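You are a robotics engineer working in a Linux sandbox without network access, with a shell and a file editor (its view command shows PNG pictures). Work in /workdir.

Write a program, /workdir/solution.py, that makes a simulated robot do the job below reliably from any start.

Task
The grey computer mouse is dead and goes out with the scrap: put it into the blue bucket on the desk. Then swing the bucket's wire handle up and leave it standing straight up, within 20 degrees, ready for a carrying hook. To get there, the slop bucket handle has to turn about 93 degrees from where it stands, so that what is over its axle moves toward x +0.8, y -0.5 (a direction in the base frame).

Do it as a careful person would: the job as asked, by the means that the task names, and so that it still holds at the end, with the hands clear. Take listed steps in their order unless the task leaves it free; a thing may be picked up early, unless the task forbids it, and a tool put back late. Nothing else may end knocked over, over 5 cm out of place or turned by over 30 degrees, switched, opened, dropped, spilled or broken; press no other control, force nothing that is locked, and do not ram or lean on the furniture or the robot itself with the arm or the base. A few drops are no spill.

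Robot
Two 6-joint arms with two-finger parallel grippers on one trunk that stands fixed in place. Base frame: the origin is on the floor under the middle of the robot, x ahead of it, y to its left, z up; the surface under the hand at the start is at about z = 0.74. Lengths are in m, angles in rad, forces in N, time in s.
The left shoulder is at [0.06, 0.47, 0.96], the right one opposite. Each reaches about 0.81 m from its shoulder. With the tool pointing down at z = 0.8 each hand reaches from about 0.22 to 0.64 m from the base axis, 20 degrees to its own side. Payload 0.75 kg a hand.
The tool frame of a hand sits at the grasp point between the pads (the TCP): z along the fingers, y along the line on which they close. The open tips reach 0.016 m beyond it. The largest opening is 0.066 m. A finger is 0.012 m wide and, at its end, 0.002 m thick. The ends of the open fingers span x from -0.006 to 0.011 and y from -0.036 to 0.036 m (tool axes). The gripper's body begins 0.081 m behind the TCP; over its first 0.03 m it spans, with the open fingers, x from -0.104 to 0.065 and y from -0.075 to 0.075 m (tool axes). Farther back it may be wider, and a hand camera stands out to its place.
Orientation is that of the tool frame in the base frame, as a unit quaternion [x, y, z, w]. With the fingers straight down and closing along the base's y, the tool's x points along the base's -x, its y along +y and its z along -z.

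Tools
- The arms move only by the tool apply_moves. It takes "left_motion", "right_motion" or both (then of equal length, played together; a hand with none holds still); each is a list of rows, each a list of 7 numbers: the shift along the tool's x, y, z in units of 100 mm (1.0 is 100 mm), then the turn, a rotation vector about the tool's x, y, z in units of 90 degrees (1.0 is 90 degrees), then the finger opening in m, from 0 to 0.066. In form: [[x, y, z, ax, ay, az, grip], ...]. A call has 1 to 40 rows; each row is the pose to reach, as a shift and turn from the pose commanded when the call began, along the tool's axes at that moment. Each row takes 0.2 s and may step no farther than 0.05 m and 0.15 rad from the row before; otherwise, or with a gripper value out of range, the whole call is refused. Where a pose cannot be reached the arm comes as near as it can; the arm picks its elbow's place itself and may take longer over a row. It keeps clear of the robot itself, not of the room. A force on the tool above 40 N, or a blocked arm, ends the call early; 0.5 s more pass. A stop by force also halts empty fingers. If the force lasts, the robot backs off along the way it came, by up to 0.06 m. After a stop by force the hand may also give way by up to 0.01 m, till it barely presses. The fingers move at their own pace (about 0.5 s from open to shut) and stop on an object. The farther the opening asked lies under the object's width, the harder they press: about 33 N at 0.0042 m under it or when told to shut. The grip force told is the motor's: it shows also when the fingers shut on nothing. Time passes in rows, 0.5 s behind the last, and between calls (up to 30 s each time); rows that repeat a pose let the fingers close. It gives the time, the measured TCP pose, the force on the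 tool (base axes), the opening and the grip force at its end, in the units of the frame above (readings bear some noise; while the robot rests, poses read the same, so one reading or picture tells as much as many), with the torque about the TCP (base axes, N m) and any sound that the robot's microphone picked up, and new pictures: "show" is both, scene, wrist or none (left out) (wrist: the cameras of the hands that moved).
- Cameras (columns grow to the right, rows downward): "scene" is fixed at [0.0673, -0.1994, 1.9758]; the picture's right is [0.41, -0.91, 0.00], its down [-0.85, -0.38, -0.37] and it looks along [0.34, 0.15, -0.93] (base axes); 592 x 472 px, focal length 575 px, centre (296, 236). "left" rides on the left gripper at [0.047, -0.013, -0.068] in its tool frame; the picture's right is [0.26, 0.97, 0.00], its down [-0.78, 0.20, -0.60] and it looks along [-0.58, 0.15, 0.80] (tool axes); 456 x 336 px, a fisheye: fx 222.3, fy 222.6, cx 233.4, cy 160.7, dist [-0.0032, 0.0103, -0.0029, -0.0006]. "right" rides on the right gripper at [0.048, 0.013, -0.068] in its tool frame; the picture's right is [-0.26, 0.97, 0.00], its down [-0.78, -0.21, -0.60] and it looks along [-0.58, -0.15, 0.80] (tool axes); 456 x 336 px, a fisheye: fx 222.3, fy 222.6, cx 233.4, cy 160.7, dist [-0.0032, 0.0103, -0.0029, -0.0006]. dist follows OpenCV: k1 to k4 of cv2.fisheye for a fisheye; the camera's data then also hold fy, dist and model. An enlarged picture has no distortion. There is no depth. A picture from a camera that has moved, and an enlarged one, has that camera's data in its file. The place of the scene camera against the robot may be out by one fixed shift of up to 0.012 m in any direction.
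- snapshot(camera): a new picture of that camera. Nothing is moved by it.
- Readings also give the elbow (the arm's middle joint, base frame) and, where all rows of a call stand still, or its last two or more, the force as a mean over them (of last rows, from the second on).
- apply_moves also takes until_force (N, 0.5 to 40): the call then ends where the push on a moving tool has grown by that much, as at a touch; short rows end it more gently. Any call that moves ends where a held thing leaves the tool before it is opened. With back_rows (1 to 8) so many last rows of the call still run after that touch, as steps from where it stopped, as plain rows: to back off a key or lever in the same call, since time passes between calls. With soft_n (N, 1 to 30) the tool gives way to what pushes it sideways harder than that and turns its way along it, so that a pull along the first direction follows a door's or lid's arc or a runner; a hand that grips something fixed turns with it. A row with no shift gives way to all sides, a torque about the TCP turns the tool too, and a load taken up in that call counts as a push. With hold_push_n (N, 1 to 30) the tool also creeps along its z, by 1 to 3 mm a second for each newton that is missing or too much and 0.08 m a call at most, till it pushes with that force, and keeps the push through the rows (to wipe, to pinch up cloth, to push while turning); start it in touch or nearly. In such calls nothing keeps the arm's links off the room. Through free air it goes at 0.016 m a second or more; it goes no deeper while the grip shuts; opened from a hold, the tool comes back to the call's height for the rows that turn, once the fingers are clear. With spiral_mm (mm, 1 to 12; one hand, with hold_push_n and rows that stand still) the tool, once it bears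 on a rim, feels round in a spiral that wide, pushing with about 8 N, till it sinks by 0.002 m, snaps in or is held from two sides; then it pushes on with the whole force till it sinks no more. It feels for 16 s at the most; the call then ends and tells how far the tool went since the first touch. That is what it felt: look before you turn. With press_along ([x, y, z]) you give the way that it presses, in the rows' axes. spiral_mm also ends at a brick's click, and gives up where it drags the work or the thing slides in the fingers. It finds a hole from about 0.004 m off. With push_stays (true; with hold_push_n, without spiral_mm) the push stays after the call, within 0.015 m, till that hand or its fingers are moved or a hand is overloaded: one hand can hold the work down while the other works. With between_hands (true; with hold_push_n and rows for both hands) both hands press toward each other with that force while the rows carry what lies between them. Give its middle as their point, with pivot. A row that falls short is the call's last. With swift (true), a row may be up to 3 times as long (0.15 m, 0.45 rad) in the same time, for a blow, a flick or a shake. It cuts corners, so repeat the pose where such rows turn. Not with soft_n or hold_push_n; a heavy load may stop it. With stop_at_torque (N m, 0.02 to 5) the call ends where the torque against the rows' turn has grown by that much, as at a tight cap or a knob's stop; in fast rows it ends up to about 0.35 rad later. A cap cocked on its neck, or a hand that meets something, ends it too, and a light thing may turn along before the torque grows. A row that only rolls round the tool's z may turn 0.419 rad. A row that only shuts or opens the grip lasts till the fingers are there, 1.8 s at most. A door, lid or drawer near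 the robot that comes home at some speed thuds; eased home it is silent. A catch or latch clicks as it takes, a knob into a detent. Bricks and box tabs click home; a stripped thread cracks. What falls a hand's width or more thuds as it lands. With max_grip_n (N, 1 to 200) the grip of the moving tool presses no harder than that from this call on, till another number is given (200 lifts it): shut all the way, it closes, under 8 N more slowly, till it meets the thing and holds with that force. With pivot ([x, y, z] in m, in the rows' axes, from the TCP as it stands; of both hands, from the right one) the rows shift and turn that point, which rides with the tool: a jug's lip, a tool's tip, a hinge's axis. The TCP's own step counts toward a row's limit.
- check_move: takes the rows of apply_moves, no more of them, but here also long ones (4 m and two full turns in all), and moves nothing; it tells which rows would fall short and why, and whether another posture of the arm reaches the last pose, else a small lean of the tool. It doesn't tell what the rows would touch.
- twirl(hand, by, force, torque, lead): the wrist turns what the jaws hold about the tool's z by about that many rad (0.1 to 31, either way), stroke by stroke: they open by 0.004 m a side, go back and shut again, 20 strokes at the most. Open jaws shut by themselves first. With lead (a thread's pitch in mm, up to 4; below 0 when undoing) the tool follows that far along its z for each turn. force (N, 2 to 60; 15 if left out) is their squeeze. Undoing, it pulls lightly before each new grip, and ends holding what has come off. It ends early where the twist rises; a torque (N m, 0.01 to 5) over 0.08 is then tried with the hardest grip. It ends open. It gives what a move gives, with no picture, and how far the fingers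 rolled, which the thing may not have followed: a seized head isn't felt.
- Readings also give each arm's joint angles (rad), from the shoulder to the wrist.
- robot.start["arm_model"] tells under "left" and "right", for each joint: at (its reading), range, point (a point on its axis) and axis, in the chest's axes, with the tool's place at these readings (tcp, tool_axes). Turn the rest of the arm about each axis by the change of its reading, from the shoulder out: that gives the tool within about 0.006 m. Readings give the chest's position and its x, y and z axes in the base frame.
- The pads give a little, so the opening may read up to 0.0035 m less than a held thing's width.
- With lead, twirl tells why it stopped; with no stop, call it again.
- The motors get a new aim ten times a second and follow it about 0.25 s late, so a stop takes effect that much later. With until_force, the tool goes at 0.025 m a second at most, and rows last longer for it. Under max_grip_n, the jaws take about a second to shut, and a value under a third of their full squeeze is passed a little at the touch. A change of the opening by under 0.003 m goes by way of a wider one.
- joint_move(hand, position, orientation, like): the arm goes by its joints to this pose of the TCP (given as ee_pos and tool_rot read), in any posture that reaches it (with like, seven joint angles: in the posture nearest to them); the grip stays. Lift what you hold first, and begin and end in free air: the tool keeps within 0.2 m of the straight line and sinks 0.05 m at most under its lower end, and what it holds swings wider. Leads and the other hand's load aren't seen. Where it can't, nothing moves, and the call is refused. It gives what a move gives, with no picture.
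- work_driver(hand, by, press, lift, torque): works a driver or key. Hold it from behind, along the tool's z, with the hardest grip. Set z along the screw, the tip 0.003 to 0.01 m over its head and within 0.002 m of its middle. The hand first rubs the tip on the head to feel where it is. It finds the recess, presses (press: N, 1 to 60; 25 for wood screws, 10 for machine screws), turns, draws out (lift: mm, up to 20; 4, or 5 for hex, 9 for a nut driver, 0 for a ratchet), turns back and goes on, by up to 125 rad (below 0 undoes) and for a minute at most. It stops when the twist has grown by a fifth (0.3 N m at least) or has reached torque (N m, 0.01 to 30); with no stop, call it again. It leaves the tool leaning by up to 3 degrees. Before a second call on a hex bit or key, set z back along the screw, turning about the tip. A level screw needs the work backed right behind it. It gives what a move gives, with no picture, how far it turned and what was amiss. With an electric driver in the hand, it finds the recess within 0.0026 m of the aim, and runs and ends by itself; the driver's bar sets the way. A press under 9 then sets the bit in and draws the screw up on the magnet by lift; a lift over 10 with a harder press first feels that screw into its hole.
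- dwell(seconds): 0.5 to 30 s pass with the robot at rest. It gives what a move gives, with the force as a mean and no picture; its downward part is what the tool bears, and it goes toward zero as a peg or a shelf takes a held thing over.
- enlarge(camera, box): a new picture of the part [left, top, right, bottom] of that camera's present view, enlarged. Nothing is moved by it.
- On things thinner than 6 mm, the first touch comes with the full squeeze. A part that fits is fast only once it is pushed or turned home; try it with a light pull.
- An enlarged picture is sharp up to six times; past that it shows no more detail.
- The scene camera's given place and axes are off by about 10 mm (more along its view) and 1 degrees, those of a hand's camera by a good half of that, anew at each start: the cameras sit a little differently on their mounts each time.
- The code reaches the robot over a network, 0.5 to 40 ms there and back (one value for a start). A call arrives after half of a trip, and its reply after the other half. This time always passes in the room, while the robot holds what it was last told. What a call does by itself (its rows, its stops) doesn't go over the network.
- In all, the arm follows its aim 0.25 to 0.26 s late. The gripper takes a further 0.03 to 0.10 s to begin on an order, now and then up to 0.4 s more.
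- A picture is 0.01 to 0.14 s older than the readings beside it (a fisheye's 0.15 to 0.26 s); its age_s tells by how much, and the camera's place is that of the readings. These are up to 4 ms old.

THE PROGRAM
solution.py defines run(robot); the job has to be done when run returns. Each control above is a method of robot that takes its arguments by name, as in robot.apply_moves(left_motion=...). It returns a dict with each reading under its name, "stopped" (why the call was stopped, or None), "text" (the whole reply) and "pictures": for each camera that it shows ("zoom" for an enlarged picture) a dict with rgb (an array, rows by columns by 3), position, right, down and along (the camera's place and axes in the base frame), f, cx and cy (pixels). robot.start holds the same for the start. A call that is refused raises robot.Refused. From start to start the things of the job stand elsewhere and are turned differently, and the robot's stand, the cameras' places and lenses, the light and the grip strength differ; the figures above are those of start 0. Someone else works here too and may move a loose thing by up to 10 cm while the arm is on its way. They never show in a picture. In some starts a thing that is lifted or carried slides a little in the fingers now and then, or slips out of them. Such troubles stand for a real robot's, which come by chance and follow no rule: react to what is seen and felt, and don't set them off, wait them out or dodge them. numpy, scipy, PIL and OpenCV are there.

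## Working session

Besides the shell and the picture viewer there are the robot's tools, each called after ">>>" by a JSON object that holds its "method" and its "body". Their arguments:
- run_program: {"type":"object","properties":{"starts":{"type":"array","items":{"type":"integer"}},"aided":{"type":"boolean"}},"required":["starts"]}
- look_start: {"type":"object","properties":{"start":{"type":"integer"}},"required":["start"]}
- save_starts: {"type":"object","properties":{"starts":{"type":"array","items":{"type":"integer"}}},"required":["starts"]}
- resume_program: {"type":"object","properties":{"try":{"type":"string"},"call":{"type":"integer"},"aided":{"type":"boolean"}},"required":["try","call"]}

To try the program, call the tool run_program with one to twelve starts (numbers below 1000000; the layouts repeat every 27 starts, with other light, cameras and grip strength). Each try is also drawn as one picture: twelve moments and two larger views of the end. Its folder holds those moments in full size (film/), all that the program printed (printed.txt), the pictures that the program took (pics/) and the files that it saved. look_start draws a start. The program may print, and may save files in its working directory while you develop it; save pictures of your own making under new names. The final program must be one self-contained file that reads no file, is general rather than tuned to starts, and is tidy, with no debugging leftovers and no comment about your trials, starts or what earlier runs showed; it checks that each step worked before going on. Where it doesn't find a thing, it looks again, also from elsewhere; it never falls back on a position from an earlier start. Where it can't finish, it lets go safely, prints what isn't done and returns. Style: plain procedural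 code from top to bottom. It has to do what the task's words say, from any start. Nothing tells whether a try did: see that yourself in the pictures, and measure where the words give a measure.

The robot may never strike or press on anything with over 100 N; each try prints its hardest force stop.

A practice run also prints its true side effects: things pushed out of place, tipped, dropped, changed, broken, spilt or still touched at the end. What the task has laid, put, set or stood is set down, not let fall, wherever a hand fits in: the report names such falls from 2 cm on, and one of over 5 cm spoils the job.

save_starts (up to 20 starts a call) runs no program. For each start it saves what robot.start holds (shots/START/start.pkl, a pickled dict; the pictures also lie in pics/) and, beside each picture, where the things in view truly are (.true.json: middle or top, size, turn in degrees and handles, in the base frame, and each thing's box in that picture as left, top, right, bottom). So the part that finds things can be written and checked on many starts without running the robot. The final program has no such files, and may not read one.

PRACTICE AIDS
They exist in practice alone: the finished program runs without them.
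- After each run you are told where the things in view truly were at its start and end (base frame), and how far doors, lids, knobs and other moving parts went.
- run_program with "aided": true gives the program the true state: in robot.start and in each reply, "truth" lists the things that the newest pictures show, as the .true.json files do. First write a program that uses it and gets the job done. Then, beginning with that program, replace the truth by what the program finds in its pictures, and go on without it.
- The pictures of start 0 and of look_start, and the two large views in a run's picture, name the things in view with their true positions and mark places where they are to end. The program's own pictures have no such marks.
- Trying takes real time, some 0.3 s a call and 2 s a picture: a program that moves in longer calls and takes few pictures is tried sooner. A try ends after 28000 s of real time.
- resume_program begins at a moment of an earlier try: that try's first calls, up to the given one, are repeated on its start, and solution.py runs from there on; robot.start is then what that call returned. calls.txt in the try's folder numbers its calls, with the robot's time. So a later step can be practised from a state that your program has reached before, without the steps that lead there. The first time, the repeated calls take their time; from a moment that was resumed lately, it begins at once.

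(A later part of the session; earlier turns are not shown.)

>>> {"method": "run_program", "body": {"starts": [69,72,78,79,70,81,82,84,87,88,89,93], "aided": true}}

```text
start 69: the program ran to its end; ended at 193 s after 131 calls; force stops 0; side effects: none; picture: runs/026_start69/film.png
truly, at the start (base frame, m): grey mouse middle [0.481, -0.302, 0.762], turned -118.0 degrees; slop bucket middle [0.443, 0.152, 0.872], turned -96.0 degrees; slop bucket handle middle [0.311, 0.166, 0.978], turned to 93.0 degrees (shut 93.0, open -93.0); grey headphones middle [0.52, -0.585, 1.121], turned -90.0 degrees; computer music button middle [0.376, 0.569, 0.788], slid to -0.0 (shut 0.0, open 0.003); white memory card middle [0.29, 0.51, 0.759], turned -90.0 degrees; inkjet scanner output flap middle [0.573, -0.402, 1.446], turned to -0.0 degrees (shut 0.0, open 62.0); green memory card middle [0.27, 0.51, 0.759], turned -90.0 degrees; computer backup button middle [0.376, 0.611, 0.788], slid to -0.0 (shut 0.0, open 0.003); black memory card middle [0.25, 0.51, 0.759], turned -90.0 degrees; red memory card middle [0.23, 0.51, 0.759], turned -90.0 degrees; blue memory card middle [0.21, 0.51, 0.759], turned -90.0 degrees; memory card rack middle [0.25, 0.51, 0.747], turned -90.0 degrees; computer write button middle [0.376, 0.653, 0.788], slid to -0.0 (shut 0.0, open 0.003); computer middle [0.45, 0.61, 0.785], turned -90.0 degrees
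truly, at the end (base frame, m): grey mouse middle [0.474, 0.157, 0.763], turned 97.0 degrees; slop bucket middle [0.444, 0.152, 0.872], turned -96.0 degrees; slop bucket handle middle [0.442, 0.152, 1.118], turned to 0.5 degrees (shut 93.0, open -93.0); grey headphones middle [0.52, -0.585, 1.121], turned -90.0 degrees; microphone middle [0.396, -0.62, 1.338], turned to 0.0 degrees (shut 0.0, open 80.0); blue memory card middle [0.21, 0.51, 0.759], turned -90.0 degrees; red memory card middle [0.23, 0.51, 0.759], turned -90.0 degrees; black memory card middle [0.25, 0.51, 0.759], turned -90.0 degrees; green memory card middle [0.27, 0.51, 0.759], turned -90.0 degrees; white memory card middle [0.29, 0.51, 0.759], turned -90.0 degrees; computer backup button middle [0.376, 0.611, 0.788], slid to -0.0 (shut 0.0, open 0.003); memory card rack middle [0.25, 0.51, 0.747], turned -90.0 degrees; computer write button middle [0.376, 0.653, 0.788], slid to -0.0 (shut 0.0, open 0.003); computer middle [0.45, 0.61, 0.785], turned -90.0 degrees; mouse mat middle [0.414, -0.2, 0.741], turned 180.0 degrees
truly, parts that move: slop bucket handle turns from 93 (shut) to -93 (open) degrees: 93 at the start, 0.5 to 93 on the way, 0.5 at the end; computer music button slides from 0 (shut) to 3 (open) mm: -0 at the start, -0 to -0 on the way, -0 at the end; inkjet scanner output flap turns from 0 (shut) to 62 (open) degrees: -0 at the start, -0 to -0 on the way, -0 at the end; computer backup button slides from 0 (shut) to 3 (open) mm: -0 at the start, -0 to -0 on the way, -0 at the end; computer write button slides from 0 (shut) to 3 (open) mm: -0 at the start, -0 to -0 on the way, -0 at the end; channel one pan knob turns from 0 (shut) to 240 (open) degrees: 120 at the start, 120 to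 120 on the way, 120 at the end; computer power button slides from 0 (shut) to 3 (open) mm: -0 at the start, -0 to -0 on the way, -0 at the end; microphone turns from 0 (shut) to 80 (open) degrees: 0 at the start, 0 to 0 on the way, 0 at the end
The mouse lies in the bucket and the handle stands upright.

start 72: the program ran to its end; ended at 205 s after 131 calls; force stops 0; side effects: none; picture: runs/026_start72/film.png
truly, at the start (base frame, m): grey mouse middle [0.553, -0.402, 0.762], turned -118.0 degrees; slop bucket middle [0.46, 0.085, 0.872], turned -24.0 degrees; slop bucket handle middle [0.407, -0.037, 0.978], turned to 93.0 degrees (shut 93.0, open -93.0); grey headphones middle [0.52, -0.685, 1.121], turned -90.0 degrees; computer music button middle [0.376, 0.469, 0.788], slid to -0.0 (shut 0.0, open 0.003); computer backup button middle [0.376, 0.511, 0.788], slid to -0.0 (shut 0.0, open 0.003); computer write button middle [0.376, 0.553, 0.788], slid to -0.0 (shut 0.0, open 0.003); computer power button middle [0.376, 0.595, 0.788], slid to -0.0 (shut 0.0, open 0.003); white memory card middle [0.29, 0.41, 0.759], turned -90.0 degrees; red memory card middle [0.23, 0.41, 0.759], turned -90.0 degrees; blue memory card middle [0.21, 0.41, 0.759], turned -90.0 degrees; computer middle [0.45, 0.51, 0.785], turned -90.0 degrees; memory card rack middle [0.25, 0.41, 0.747], turned -90.0 degrees
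truly, at the end (base frame, m): grey mouse middle [0.478, 0.097, 0.763], turned 136.0 degrees; slop bucket middle [0.462, 0.087, 0.872], turned -24.0 degrees; slop bucket handle middle [0.46, 0.083, 1.118], turned to 1.6 degrees (shut 93.0, open -93.0); grey headphones middle [0.52, -0.685, 1.121], turned -90.0 degrees; computer write button middle [0.376, 0.553, 0.788], slid to -0.0 (shut 0.0, open 0.003); computer power button middle [0.376, 0.595, 0.788], slid to -0.0 (shut 0.0, open 0.003); computer backup button middle [0.376, 0.511, 0.788], slid to -0.0 (shut 0.0, open 0.003); computer music button middle [0.376, 0.469, 0.788], slid to -0.0 (shut 0.0, open 0.003); blue memory card middle [0.21, 0.41, 0.759], turned -90.0 degrees; red memory card middle [0.23, 0.41, 0.759], turned -90.0 degrees; black memory card middle [0.25, 0.41, 0.759], turned -90.0 degrees; green memory card middle [0.27, 0.41, 0.759], turned -90.0 degrees; white memory card middle [0.29, 0.41, 0.759], turned -90.0 degrees; memory card rack middle [0.25, 0.41, 0.747], turned -90.0 degrees; mouse mat middle [0.486, -0.3, 0.741], turned -180.0 degrees; computer middle [0.45, 0.51, 0.785], turned -90.0 degrees
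truly, parts that move: slop bucket handle turns from 93 (shut) to -93 (open) degrees: 93 at the start, 1.6 to 93 on the way, 1.6 at the end; computer music button slides from 0 (shut) to 3 (open) mm: -0 at the start, -0 to -0 on the way, -0 at the end; computer backup button slides from 0 (shut) to 3 (open) mm: -0 at the start, -0 to -0 on the way, -0 at the end; computer write button slides from 0 (shut) to 3 (open) mm: -0 at the start, -0 to -0 on the way, -0 at the end; computer power button slides from 0 (shut) to 3 (open) mm: -0 at the start, -0 to -0 on the way, -0 at the end
The mouse lies in the bucket and the handle stands upright.

start 78: the program ran to its end; ended at 296 s after 217 calls; force stops 0; side effects: none; picture: runs/026_start78/film.png
truly, at the start (base frame, m): grey mouse middle [0.555, -0.202, 0.762], turned -118.0 degrees; slop bucket middle [0.483, 0.268, 0.872], turned -20.0 degrees; slop bucket handle middle [0.438, 0.143, 0.978], turned to 93.0 degrees (shut 93.0, open -93.0); grey headphones middle [0.52, -0.485, 1.121], turned -90.0 degrees; white memory card middle [0.29, 0.61, 0.759], turned -90.0 degrees; green memory card middle [0.27, 0.61, 0.759], turned -90.0 degrees; black memory card middle [0.25, 0.61, 0.759], turned -90.0 degrees; red memory card middle [0.23, 0.61, 0.759], turned -90.0 degrees; blue memory card middle [0.21, 0.61, 0.759], turned -90.0 degrees; memory card rack middle [0.25, 0.61, 0.747], turned -90.0 degrees
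truly, at the end (base frame, m): grey mouse middle [0.493, 0.271, 0.763], turned 20.0 degrees; slop bucket middle [0.483, 0.269, 0.872], turned -20.0 degrees; slop bucket handle middle [0.481, 0.262, 1.118], turned to 3.0 degrees (shut 93.0, open -93.0); grey headphones middle [0.52, -0.485, 1.121], turned -90.0 degrees; red memory card middle [0.23, 0.61, 0.759], turned -90.0 degrees; blue memory card middle [0.21, 0.61, 0.759], turned -90.0 degrees; black memory card middle [0.25, 0.61, 0.759], turned -90.0 degrees; green memory card middle [0.27, 0.61, 0.759], turned -90.0 degrees; white memory card middle [0.29, 0.61, 0.759], turned -90.0 degrees; memory card rack middle [0.25, 0.61, 0.747], turned -90.0 degrees; computer music button middle [0.376, 0.669, 0.788], slid to -0.0 (shut 0.0, open 0.003); computer backup button middle [0.376, 0.711, 0.788], slid to -0.0 (shut 0.0, open 0.003); computer write button middle [0.376, 0.753, 0.788], slid to -0.0 (shut 0.0, open 0.003)
truly, parts that move: slop bucket handle turns from 93 (shut) to -93 (open) degrees: 93 at the start, 3 to 93 on the way, 3 at the end; curved monitor power switch turns from 0 (shut) to 24 (open) degrees: 24 at the start, 24 to 24 on the way, 24 at the end; channel one fader slides from 0 (shut) to 55 (open) mm: -0 at the start, -0 to -0 on the way, -0 at the end; computer music button slides from 0 (shut) to 3 (open) mm: -0 at the start, -0 to -0 on the way, -0 at the end; computer backup button slides from 0 (shut) to 3 (open) mm: -0 at the start, -0 to -0 on the way, -0 at the end; computer write button slides from 0 (shut) to 3 (open) mm: -0 at the start, -0 to -0 on the way, -0 at the end
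The mouse lies in the bucket and the handle stands upright.

start 79: the program ran to its end; ended at 228 s after 149 calls; force stops 0; side effects: none; picture: runs/026_start79/film.png
truly, at the start (base frame, m): grey mouse middle [0.479, -0.402, 0.762], turned -118.0 degrees; slop bucket middle [0.459, 0.029, 0.872], turned -88.0 degrees; slop bucket handle middle [0.326, 0.025, 0.978], turned to 93.0 degrees (shut 93.0, open -93.0); grey headphones middle [0.52, -0.685, 1.121], turned -90.0 degrees; computer music button middle [0.376, 0.469, 0.788], slid to -0.0 (shut 0.0, open 0.003); computer write button middle [0.376, 0.553, 0.788], slid to -0.0 (shut 0.0, open 0.003); white memory card middle [0.29, 0.41, 0.759], turned -90.0 degrees; blue memory card middle [0.21, 0.41, 0.759], turned -90.0 degrees; computer middle [0.45, 0.51, 0.785], turned -90.0 degrees; memory card rack middle [0.25, 0.41, 0.747], turned -90.0 degrees
truly, at the end (base frame, m): grey mouse middle [0.473, 0.036, 0.763], turned 71.0 degrees; slop bucket middle [0.46, 0.029, 0.872], turned -88.0 degrees; slop bucket handle middle [0.458, 0.029, 1.118], turned to 1.0 degrees (shut 93.0, open -93.0); grey headphones middle [0.52, -0.685, 1.121], turned -90.0 degrees; mouse mat middle [0.412, -0.3, 0.741], turned -180.0 degrees; white memory card middle [0.29, 0.41, 0.759], turned -90.0 degrees; microphone middle [0.396, -0.72, 1.338], turned to 0.0 degrees (shut 0.0, open 80.0); memory card rack middle [0.25, 0.41, 0.747], turned -90.0 degrees; computer middle [0.45, 0.51, 0.785], turned -90.0 degrees
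truly, parts that move: slop bucket handle turns from 93 (shut) to -93 (open) degrees: 93 at the start, 1 to 93 on the way, 1 at the end; computer music button slides from 0 (shut) to 3 (open) mm: -0 at the start, -0 to -0 on the way, -0 at the end; computer write button slides from 0 (shut) to 3 (open) mm: -0 at the start, -0 to -0 on the way, -0 at the end; curved monitor power switch turns from 0 (shut) to 24 (open) degrees: 24 at the start, 24 to 24 on the way, 24 at the end; microphone turns from 0 (shut) to 80 (open) degrees: 0 at the start, 0 to 0 on the way, 0 at the end
The mouse lies in the bucket and the handle stands upright.

start 70: the program ran to its end; ended at 190 s after 127 calls; force stops 0; side effects: none; picture: runs/026_start70/film.png
truly, at the start (base frame, m): grey mouse middle [0.51, -0.335, 0.762], turned -118.0 degrees; slop bucket middle [0.474, 0.119, 0.872], turned 45.0 degrees; slop bucket handle middle [0.567, 0.025, 0.978], turned to 93.0 degrees (shut 93.0, open -93.0); grey headphones middle [0.52, -0.635, 1.121], turned -90.0 degrees; computer music button middle [0.376, 0.519, 0.788], slid to -0.0 (shut 0.0, open 0.003); computer backup button middle [0.376, 0.561, 0.788], slid to -0.0 (shut 0.0, open 0.003); computer write button middle [0.376, 0.603, 0.788], slid to -0.0 (shut 0.0, open 0.003); blue memory card middle [0.21, 0.46, 0.759], turned -90.0 degrees; memory card rack middle [0.25, 0.46, 0.747], turned -90.0 degrees; computer power button middle [0.376, 0.645, 0.788], slid to -0.0 (shut 0.0, open 0.003); computer middle [0.45, 0.56, 0.785], turned -90.0 degrees
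truly, at the end (base frame, m): grey mouse middle [0.488, 0.133, 0.763], turned 98.0 degrees; slop bucket middle [0.474, 0.12, 0.872], turned 45.0 degrees; slop bucket handle middle [0.476, 0.117, 1.118], turned to 1.3 degrees (shut 93.0, open -93.0); grey headphones middle [0.52, -0.635, 1.121], turned -90.0 degrees; memory card rack middle [0.25, 0.46, 0.747], turned -90.0 degrees; mouse mat middle [0.443, -0.233, 0.741], turned 180.0 degrees
truly, parts that move: slop bucket handle turns from 93 (shut) to -93 (open) degrees: 93 at the start, 1.3 to 93 on the way, 1.3 at the end; computer music button slides from 0 (shut) to 3 (open) mm: -0 at the start, -0 to -0 on the way, -0 at the end; computer backup button slides from 0 (shut) to 3 (open) mm: -0 at the start, -0 to -0 on the way, -0 at the end; computer write button slides from 0 (shut) to 3 (open) mm: -0 at the start, -0 to -0 on the way, -0 at the end; computer power button slides from 0 (shut) to 3 (open) mm: -0 at the start, -0 to -0 on the way, -0 at the end; curved monitor power switch turns from 0 (shut) to 24 (open) degrees: 24 at the start, 24 to 24 on the way, 24 at the end
The mouse lies in the bucket and the handle stands upright.

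start 81: the program ran to its end; ended at 206 s after 130 calls; force stops 0; side effects: none; picture: runs/026_start81/film.png
truly, at the start (base frame, m): grey mouse middle [0.488, -0.402, 0.762], turned -118.0 degrees; slop bucket middle [0.457, 0.096, 0.872], turned -122.0 degrees; slop bucket handle middle [0.344, 0.166, 0.978], turned to 93.0 degrees (shut 93.0, open -93.0); grey headphones middle [0.52, -0.685, 1.121], turned -90.0 degrees; computer music button middle [0.376, 0.469, 0.788], slid to -0.0 (shut 0.0, open 0.003); computer backup button middle [0.376, 0.511, 0.788], slid to -0.0 (shut 0.0, open 0.003); computer write button middle [0.376, 0.553, 0.788], slid to -0.0 (shut 0.0, open 0.003); computer power button middle [0.376, 0.595, 0.788], slid to -0.0 (shut 0.0, open 0.003); red memory card middle [0.23, 0.41, 0.759], turned -90.0 degrees; blue memory card middle [0.21, 0.41, 0.759], turned -90.0 degrees; computer middle [0.45, 0.51, 0.785], turned -90.0 degrees; memory card rack middle [0.25, 0.41, 0.747], turned -90.0 degrees
truly, at the end (base frame, m): grey mouse middle [0.484, 0.09, 0.763], turned 106.0 degrees; slop bucket middle [0.46, 0.094, 0.872], turned -121.0 degrees; slop bucket handle middle [0.46, 0.093, 1.118], turned to -0.3 degrees (shut 93.0, open -93.0); grey headphones middle [0.52, -0.685, 1.121], turned -90.0 degrees; mouse mat middle [0.421, -0.3, 0.741], turned 180.0 degrees; computer music button middle [0.376, 0.469, 0.788], slid to -0.0 (shut 0.0, open 0.003); microphone middle [0.396, -0.72, 1.338], turned to 0.0 degrees (shut 0.0, open 80.0); memory card rack middle [0.25, 0.41, 0.747], turned -90.0 degrees; computer middle [0.45, 0.51, 0.785], turned -90.0 degrees
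truly, parts that move: slop bucket handle turns from 93 (shut) to -93 (open) degrees: 93 at the start, -0.3 to 93 on the way, -0.3 at the end; computer music button slides from 0 (shut) to 3 (open) mm: -0 at the start, -0 to -0 on the way, -0 at the end; computer backup button slides from 0 (shut) to 3 (open) mm: -0 at the start, -0 to -0 on the way, -0 at the end; computer write button slides from 0 (shut) to 3 (open) mm: -0 at the start, -0 to -0 on the way, -0 at the end; computer power button slides from 0 (shut) to 3 (open) mm: -0 at the start, -0 to -0 on the way, -0 at the end; curved monitor power switch turns from 0 (shut) to 24 (open) degrees: 24 at the start, 24 to 24 on the way, 24 at the end; microphone turns from 0 (shut) to 80 (open) degrees: 0 at the start, 0 to 0 on the way, 0 at the end
The mouse lies in the bucket and the handle stands upright.

start 82: the program ran to its end; ended at 474 s after 330 calls; force stops 0; side effects: none; picture: runs/026_start82/film.png
truly, at the start (base frame, m): grey mouse middle [0.548, -0.402, 0.762], turned -118.0 degrees; slop bucket middle [0.477, 0.128, 0.872], turned 16.0 degrees; slop bucket handle middle [0.515, 0.001, 0.978], turned to 93.0 degrees (shut 93.0, open -93.0); grey headphones middle [0.52, -0.685, 1.121], turned -90.0 degrees; computer music button middle [0.376, 0.469, 0.788], slid to -0.0 (shut 0.0, open 0.003); computer backup button middle [0.376, 0.511, 0.788], slid to -0.0 (shut 0.0, open 0.003); computer write button middle [0.376, 0.553, 0.788], slid to -0.0 (shut 0.0, open 0.003); white memory card middle [0.29, 0.41, 0.759], turned -90.0 degrees; red memory card middle [0.23, 0.41, 0.759], turned -90.0 degrees; computer middle [0.45, 0.51, 0.785], turned -90.0 degrees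; blue memory card middle [0.21, 0.41, 0.759], turned -90.0 degrees; memory card rack middle [0.25, 0.41, 0.747], turned -90.0 degrees
truly, at the end (base frame, m): grey mouse middle [0.476, 0.08, 0.763], turned 96.0 degrees; slop bucket middle [0.443, 0.084, 0.872], turned 22.0 degrees; slop bucket handle middle [0.444, 0.082, 1.118], turned to 0.7 degrees (shut 93.0, open -93.0); grey headphones middle [0.52, -0.685, 1.121], turned -90.0 degrees; computer backup button middle [0.376, 0.511, 0.788], slid to -0.0 (shut 0.0, open 0.003); computer music button middle [0.376, 0.469, 0.788], slid to -0.0 (shut 0.0, open 0.003); blue memory card middle [0.21, 0.41, 0.759], turned -90.0 degrees; memory card rack middle [0.25, 0.41, 0.747], turned -90.0 degrees; mouse mat middle [0.481, -0.3, 0.741], turned 180.0 degrees; computer middle [0.45, 0.51, 0.785], turned -90.0 degrees
truly, parts that move: slop bucket handle turns from 93 (shut) to -93 (open) degrees: 93 at the start, 0.7 to 93 on the way, 0.7 at the end; computer music button slides from 0 (shut) to 3 (open) mm: -0 at the start, -0 to -0 on the way, -0 at the end; computer backup button slides from 0 (shut) to 3 (open) mm: -0 at the start, -0 to -0 on the way, -0 at the end; computer write button slides from 0 (shut) to 3 (open) mm: -0 at the start, -0 to -0 on the way, -0 at the end; curved monitor power switch turns from 0 (shut) to 24 (open) degrees: 24 at the start, 24 to 24 on the way, 24 at the end; microphone turns from 0 (shut) to 80 (open) degrees: 0 at the start, 0 to 0 on the way, 0 at the end; computer power button slides from 0 (shut) to 3 (open) mm: -0 at the start, -0 to -0 on the way, -0 at the end
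The mouse lies in the bucket and the handle stands upright.

start 84: the program ran to its end; ended at 255 s after 175 calls; force stops 0; side effects: none; picture: runs/026_start84/film.png
truly, at the start (base frame, m): grey mouse middle [0.54, -0.302, 0.762], turned -118.0 degrees; slop bucket middle [0.465, 0.178, 0.872], turned 154.0 degrees; slop bucket handle middle [0.522, 0.298, 0.978], turned to 93.0 degrees (shut 93.0, open -93.0); grey headphones middle [0.52, -0.585, 1.121], turned -90.0 degrees; computer music button middle [0.376, 0.569, 0.788], slid to -0.0 (shut 0.0, open 0.003); white memory card middle [0.29, 0.51, 0.759], turned -90.0 degrees; green memory card middle [0.27, 0.51, 0.759], turned -90.0 degrees; computer backup button middle [0.376, 0.611, 0.788], slid to -0.0 (shut 0.0, open 0.003); blue memory card middle [0.21, 0.51, 0.759], turned -90.0 degrees; memory card rack middle [0.25, 0.51, 0.747], turned -90.0 degrees; computer middle [0.45, 0.61, 0.785], turned -90.0 degrees
truly, at the end (base frame, m): grey mouse middle [0.487, 0.172, 0.763], turned 69.0 degrees; slop bucket middle [0.465, 0.176, 0.872], turned 154.0 degrees; slop bucket handle middle [0.467, 0.181, 1.118], turned to 2.3 degrees (shut 93.0, open -93.0); grey headphones middle [0.52, -0.585, 1.121], turned -90.0 degrees; microphone middle [0.396, -0.62, 1.338], turned to 0.0 degrees (shut 0.0, open 80.0); computer music button middle [0.376, 0.569, 0.788], slid to -0.0 (shut 0.0, open 0.003); green memory card middle [0.27, 0.51, 0.759], turned -90.0 degrees; white memory card middle [0.29, 0.51, 0.759], turned -90.0 degrees; computer backup button middle [0.376, 0.611, 0.788], slid to -0.0 (shut 0.0, open 0.003); memory card rack middle [0.25, 0.51,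 0.747], turned -90.0 degrees; computer write button middle [0.376, 0.653, 0.788], slid to -0.0 (shut 0.0, open 0.003); computer power button middle [0.376, 0.695, 0.788], slid to -0.0 (shut 0.0, open 0.003); computer middle [0.45, 0.61, 0.785], turned -90.0 degrees
truly, parts that move: slop bucket handle turns from 93 (shut) to -93 (open) degrees: 93 at the start, 2.3 to 93 on the way, 2.3 at the end; computer music button slides from 0 (shut) to 3 (open) mm: -0 at the start, -0 to -0 on the way, -0 at the end; computer backup button slides from 0 (shut) to 3 (open) mm: -0 at the start, -0 to -0 on the way, -0 at the end; computer write button slides from 0 (shut) to 3 (open) mm: -0 at the start, -0 to -0 on the way, -0 at the end; computer power button slides from 0 (shut) to 3 (open) mm: -0 at the start, -0 to -0 on the way, -0 at the end; microphone turns from 0 (shut) to 80 (open) degrees: 0 at the start, 0 to 0 on the way, 0 at the end
The mouse lies in the bucket and the handle stands upright.

start 87: the program ran to its end; ended at 221 s after 149 calls; force stops 0; side effects: none; picture: runs/026_start87/film.png
truly, at the start (base frame, m): grey mouse middle [0.556, -0.352, 0.762], turned -118.0 degrees; slop bucket middle [0.468, 0.095, 0.872], turned 30.0 degrees; slop bucket handle middle [0.535, -0.02, 0.978], turned to 93.0 degrees (shut 93.0, open -93.0); grey headphones middle [0.52, -0.635, 1.121], turned -90.0 degrees; computer music button middle [0.376, 0.519, 0.788], slid to -0.0 (shut 0.0, open 0.003); computer backup button middle [0.376, 0.561, 0.788], slid to -0.0 (shut 0.0, open 0.003); white memory card middle [0.29, 0.46, 0.759], turned -90.0 degrees; green memory card middle [0.27, 0.46, 0.759], turned -90.0 degrees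; computer write button middle [0.376, 0.603, 0.788], slid to -0.0 (shut 0.0, open 0.003); black memory card middle [0.25, 0.46, 0.759], turned -90.0 degrees; red memory card middle [0.23, 0.46, 0.759], turned -90.0 degrees; blue memory card middle [0.21, 0.46, 0.759], turned -90.0 degrees; memory card rack middle [0.25, 0.46, 0.747], turned -90.0 degrees; computer power button middle [0.376, 0.645, 0.788], slid to -0.0 (shut 0.0, open 0.003); computer middle [0.45, 0.56, 0.785], turned -90.0 degrees
truly, at the end (base frame, m): grey mouse middle [0.486, 0.101, 0.763], turned 105.0 degrees; slop bucket middle [0.469, 0.095, 0.872], turned 31.0 degrees; slop bucket handle middle [0.468, 0.096, 1.118], turned to -0.4 degrees (shut 93.0, open -93.0); grey headphones middle [0.52, -0.635, 1.121], turned -90.0 degrees; computer backup button middle [0.376, 0.561, 0.788], slid to -0.0 (shut 0.0, open 0.003); computer music button middle [0.376, 0.519, 0.788], slid to -0.0 (shut 0.0, open 0.003); computer write button middle [0.376, 0.603, 0.788], slid to -0.0 (shut 0.0, open 0.003); blue memory card middle [0.21, 0.46, 0.759], turned -90.0 degrees; red memory card middle [0.23, 0.46, 0.759], turned -90.0 degrees; computer power button middle [0.376, 0.645, 0.788], slid to -0.0 (shut 0.0, open 0.003); black memory card middle [0.25, 0.46, 0.759], turned -90.0 degrees; green memory card middle [0.27, 0.46, 0.759], turned -90.0 degrees; white memory card middle [0.29, 0.46, 0.759], turned -90.0 degrees; memory card rack middle [0.25, 0.46, 0.747], turned -90.0 degrees; computer middle [0.45, 0.56, 0.785], turned -90.0 degrees
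truly, parts that move: slop bucket handle turns from 93 (shut) to -93 (open) degrees: 93 at the start, -0.4 to 93 on the way, -0.4 at the end; computer music button slides from 0 (shut) to 3 (open) mm: -0 at the start, -0 to -0 on the way, -0 at the end; computer backup button slides from 0 (shut) to 3 (open) mm: -0 at the start, -0 to -0 on the way, -0 at the end; computer write button slides from 0 (shut) to 3 (open) mm: -0 at the start, -0 to -0 on the way, -0 at the end; computer power button slides from 0 (shut) to 3 (open) mm: -0 at the start, -0 to -0 on the way, -0 at the end; curved monitor power switch turns from 0 (shut) to 24 (open) degrees: 24 at the start, 24 to 24 on the way, 24 at the end
The mouse lies in the bucket and the handle stands upright.

start 88: the program ran to its end; ended at 284 s after 196 calls; force stops 0; side effects: none; picture: runs/026_start88/film.png
truly, at the start (base frame, m): grey mouse middle [0.541, -0.352, 0.762], turned -118.0 degrees; slop bucket middle [0.435, 0.165, 0.872], turned 112.0 degrees; slop bucket handle middle [0.558, 0.215, 0.978], turned to 93.0 degrees (shut 93.0, open -93.0); grey headphones middle [0.52, -0.635, 1.121], turned -90.0 degrees; computer music button middle [0.376, 0.519, 0.788], slid to -0.0 (shut 0.0, open 0.003); white memory card middle [0.29, 0.46, 0.759], turned -90.0 degrees; green memory card middle [0.27, 0.46, 0.759], turned -90.0 degrees; computer write button middle [0.376, 0.603, 0.788], slid to -0.0 (shut 0.0, open 0.003); black memory card middle [0.25, 0.46, 0.759], turned -90.0 degrees; red memory card middle [0.23, 0.46, 0.759], turned -90.0 degrees; blue memory card middle [0.21, 0.46, 0.759], turned -90.0 degrees; memory card rack middle [0.25, 0.46, 0.747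], turned -90.0 degrees; computer middle [0.45, 0.56, 0.785], turned -90.0 degrees
truly, at the end (base frame, m): grey mouse middle [0.459, 0.156, 0.763], turned 76.0 degrees; slop bucket middle [0.435, 0.162, 0.872], turned 111.0 degrees; slop bucket handle middle [0.435, 0.162, 1.118], turned to 0.3 degrees (shut 93.0, open -93.0); grey headphones middle [0.52, -0.635, 1.121], turned -90.0 degrees; blue memory card middle [0.21, 0.46, 0.759], turned -90.0 degrees; red memory card middle [0.23, 0.46, 0.759], turned -90.0 degrees; black memory card middle [0.25, 0.46, 0.759], turned -90.0 degrees; green memory card middle [0.27, 0.46, 0.759], turned -90.0 degrees; white memory card middle [0.29, 0.46, 0.759], turned -90.0 degrees; memory card rack middle [0.25, 0.46, 0.747], turned -90.0 degrees; computer middle [0.45, 0.56, 0.785], turned -90.0 degrees; mouse mat middle [0.474, -0.25, 0.741], turned 180.0 degrees
truly, parts that move: slop bucket handle turns from 93 (shut) to -93 (open) degrees: 93 at the start, 0.3 to 93 on the way, 0.3 at the end; computer music button slides from 0 (shut) to 3 (open) mm: -0 at the start, -0 to -0 on the way, -0 at the end; computer write button slides from 0 (shut) to 3 (open) mm: -0 at the start, -0 to -0 on the way, -0 at the end; microphone turns from 0 (shut) to 80 (open) degrees: 0 at the start, 0 to 0 on the way, 0 at the end
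The mouse lies in the bucket and the handle stands upright.

start 89: the program ran to its end; ended at 324 s after 197 calls; force stops 0; side effects: none; picture: runs/026_start89/film.png
truly, at the start (base frame, m): grey mouse middle [0.553, -0.202, 0.762], turned -118.0 degrees; slop bucket middle [0.483, 0.277, 0.872], turned 81.0 degrees; slop bucket handle middle [0.614, 0.255, 0.978], turned to 93.0 degrees (shut 93.0, open -93.0); microphone middle [0.396, -0.52, 1.338], turned to 0.0 degrees (shut 0.0, open 80.0); grey headphones middle [0.52, -0.485, 1.121], turned -90.0 degrees; white memory card middle [0.29, 0.61, 0.759], turned -90.0 degrees; green memory card middle [0.27, 0.61, 0.759], turned -90.0 degrees; black memory card middle [0.25, 0.61, 0.759], turned -90.0 degrees; computer music button middle [0.376, 0.669, 0.788], slid to -0.0 (shut 0.0, open 0.003); red memory card middle [0.23, 0.61, 0.759], turned -90.0 degrees; inkjet scanner output flap middle [0.573, -0.302, 1.446], turned to -0.0 degrees (shut 0.0, open 62.0); blue memory card middle [0.21, 0.61, 0.759], turned -90.0 degrees; memory card rack middle [0.25, 0.61, 0.747], turned -90.0 degrees; computer backup button middle [0.376, 0.711, 0.788], slid to -0.0 (shut 0.0, open 0.003)
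truly, at the end (base frame, m): grey mouse middle [0.483, 0.27, 0.763], turned 94.0 degrees; slop bucket middle [0.455, 0.267, 0.872], turned 94.0 degrees; slop bucket handle middle [0.455, 0.267, 1.118], turned to -0.0 degrees (shut 93.0, open -93.0); grey headphones middle [0.52, -0.485, 1.121], turned -90.0 degrees; microphone middle [0.396, -0.52, 1.338], turned to 0.0 degrees (shut 0.0, open 80.0); blue memory card middle [0.21, 0.61, 0.759], turned -90.0 degrees; red memory card middle [0.23, 0.61, 0.759], turned -90.0 degrees; black memory card middle [0.25, 0.61, 0.759], turned -90.0 degrees; green memory card middle [0.27, 0.61, 0.759], turned -90.0 degrees; channel one fader middle [0.492, -0.655, 0.802], slid to -0.0 (shut 0.0, open 0.055); white memory card middle [0.29, 0.61, 0.759], turned -90.0 degrees; memory card rack middle [0.25, 0.61, 0.747], turned -90.0 degrees; computer music button middle [0.376, 0.669, 0.788], slid to -0.0 (shut 0.0, open 0.003); channel two fader middle [0.492, -0.685, 0.802], slid to -0.0 (shut 0.0, open 0.055); channel three fader middle [0.508, -0.715, 0.805], slid to 0.017 (shut 0.0, open 0.055); channel one pan knob middle [0.58, -0.655, 0.822], turned to 120.0 degrees (shut 0.0, open 240.0)
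truly, parts that move: slop bucket handle turns from 93 (shut) to -93 (open) degrees: 93 at the start, 0 to 93 on the way, -0 at the end; microphone turns from 0 (shut) to 80 (open) degrees: 0 at the start, 0 to 0 on the way, 0 at the end; computer music button slides from 0 (shut) to 3 (open) mm: -0 at the start, -0 to -0 on the way, -0 at the end; inkjet scanner output flap turns from 0 (shut) to 62 (open) degrees: -0 at the start, -0 to -0 on the way, -0 at the end; computer backup button slides from 0 (shut) to 3 (open) mm: -0 at the start, -0 to -0 on the way, -0 at the end; computer write button slides from 0 (shut) to 3 (open) mm: -0 at the start, -0 to -0 on the way, -0 at the end; channel one fader slides from 0 (shut) to 55 (open) mm: -0 at the start, -0 to -0 on the way, -0 at the end; channel two fader slides from 0 (shut) to 55 (open) mm: -0 at the start, -0 to -0 on the way, -0 at the end
The mouse lies in the bucket and the handle stands upright.

start 93: the program ran to its end; ended at 194 s after 140 calls; force stops 0; side effects: none; picture: runs/026_start93/film.png
truly, at the start (base frame, m): grey mouse middle [0.46, 0.032, 0.762], turned -118.0 degrees; slop bucket middle [0.413, 0.466, 0.872], turned -174.0 degrees; slop bucket handle middle [0.398, 0.598, 0.978], turned to 93.0 degrees (shut 93.0, open -93.0); grey headphones middle [0.47, -0.435, 1.121], turned -90.0 degrees; channel one fader middle [0.442, -0.605, 0.802], slid to -0.0 (shut 0.0, open 0.055); channel one pan knob middle [0.53, -0.605, 0.822], turned to 120.0 degrees (shut 0.0, open 240.0); channel two pan knob middle [0.53, -0.635, 0.822], turned to 120.0 degrees (shut 0.0, open 240.0); channel one send knob middle [0.572, -0.605, 0.83], turned to -0.0 degrees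 (shut 0.0, open 240.0); channel two send knob middle [0.572, -0.635, 0.83], turned to -0.0 degrees (shut 0.0, open 240.0); channel three send knob middle [0.572, -0.665, 0.83], turned to -0.0 degrees (shut 0.0, open 240.0); channel one bass knob middle [0.614, -0.605, 0.838], turned to 120.0 degrees (shut 0.0, open 240.0); channel two bass knob middle [0.614, -0.635, 0.838], turned to 120.0 degrees (shut 0.0, open 240.0); channel three bass knob middle [0.614, -0.665, 0.838], turned to 120.0 degrees (shut 0.0, open 240.0); channel seven fader middle [0.452, -0.785, 0.804], slid to 0.0104 (shut 0.0, open 0.055); channel one middle knob middle [0.656, -0.605, 0.846], turned to 120.0 degrees (shut 0.0, open 240.0); channel four bass knob middle [0.614, -0.695, 0.838], turned to 120.0 degrees (shut 0.0, open 240.0)
truly, at the end (base frame, m): grey mouse middle [0.427, 0.475, 0.763], turned -44.0 degrees; slop bucket middle [0.413, 0.465, 0.872], turned -173.0 degrees; slop bucket handle middle [0.412, 0.47, 1.118], turned to 1.9 degrees (shut 93.0, open -93.0); grey headphones middle [0.47, -0.435, 1.121], turned -90.0 degrees; channel one fader middle [0.442, -0.605, 0.802], slid to -0.0 (shut 0.0, open 0.055); channel two fader middle [0.442, -0.635, 0.802], slid to -0.0 (shut 0.0, open 0.055); channel three fader middle [0.458, -0.665, 0.805], slid to 0.017 (shut 0.0, open 0.055); channel one pan knob middle [0.53, -0.605, 0.822], turned to 120.0 degrees (shut 0.0, open 240.0); green memory card middle [0.22, 0.66, 0.759], turned -90.0 degrees; white memory card middle [0.24, 0.66, 0.759], turned -90.0 degrees; black memory card middle [0.2, 0.66, 0.759], turned -90.0 degrees; red memory card middle [0.18, 0.66, 0.759], turned -90.0 degrees; blue memory card middle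 [0.16, 0.66, 0.759], turned -90.0 degrees; computer music button middle [0.326, 0.719, 0.788], slid to -0.0 (shut 0.0, open 0.003); channel two pan knob middle [0.53, -0.635, 0.822], turned to 120.0 degrees (shut 0.0, open 240.0); channel four fader middle [0.478, -0.695, 0.809], slid to 0.0374 (shut 0.0, open 0.055)
truly, parts that move: slop bucket handle turns from 93 (shut) to -93 (open) degrees: 93 at the start, 1.9 to 93 on the way, 1.9 at the end; channel one fader slides from 0 (shut) to 55 (open) mm: -0 at the start, -0 to -0 on the way, -0 at the end; channel one pan knob turns from 0 (shut) to 240 (open) degrees: 120 at the start, 120 to 120 on the way, 120 at the end; channel two pan knob turns from 0 (shut) to 240 (open) degrees: 120 at the start, 120 to 120 on the way, 120 at the end; channel one send knob turns from 0 (shut) to 240 (open) degrees: -0 at the start, -0 to -0 on the way, -0 at the end; channel two send knob turns from 0 (shut) to 240 (open) degrees: -0 at the start, -0 to -0 on the way, -0 at the end; channel three send knob turns from 0 (shut) to 240 (open) degrees: -0 at the start, -0 to -0 on the way, -0 at the end; channel one bass knob turns from 0 (shut) to 240 (open) degrees: 120 at the start, 120 to 120 on the way, 120 at the end
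The mouse lies in the bucket and the handle stands upright.
```

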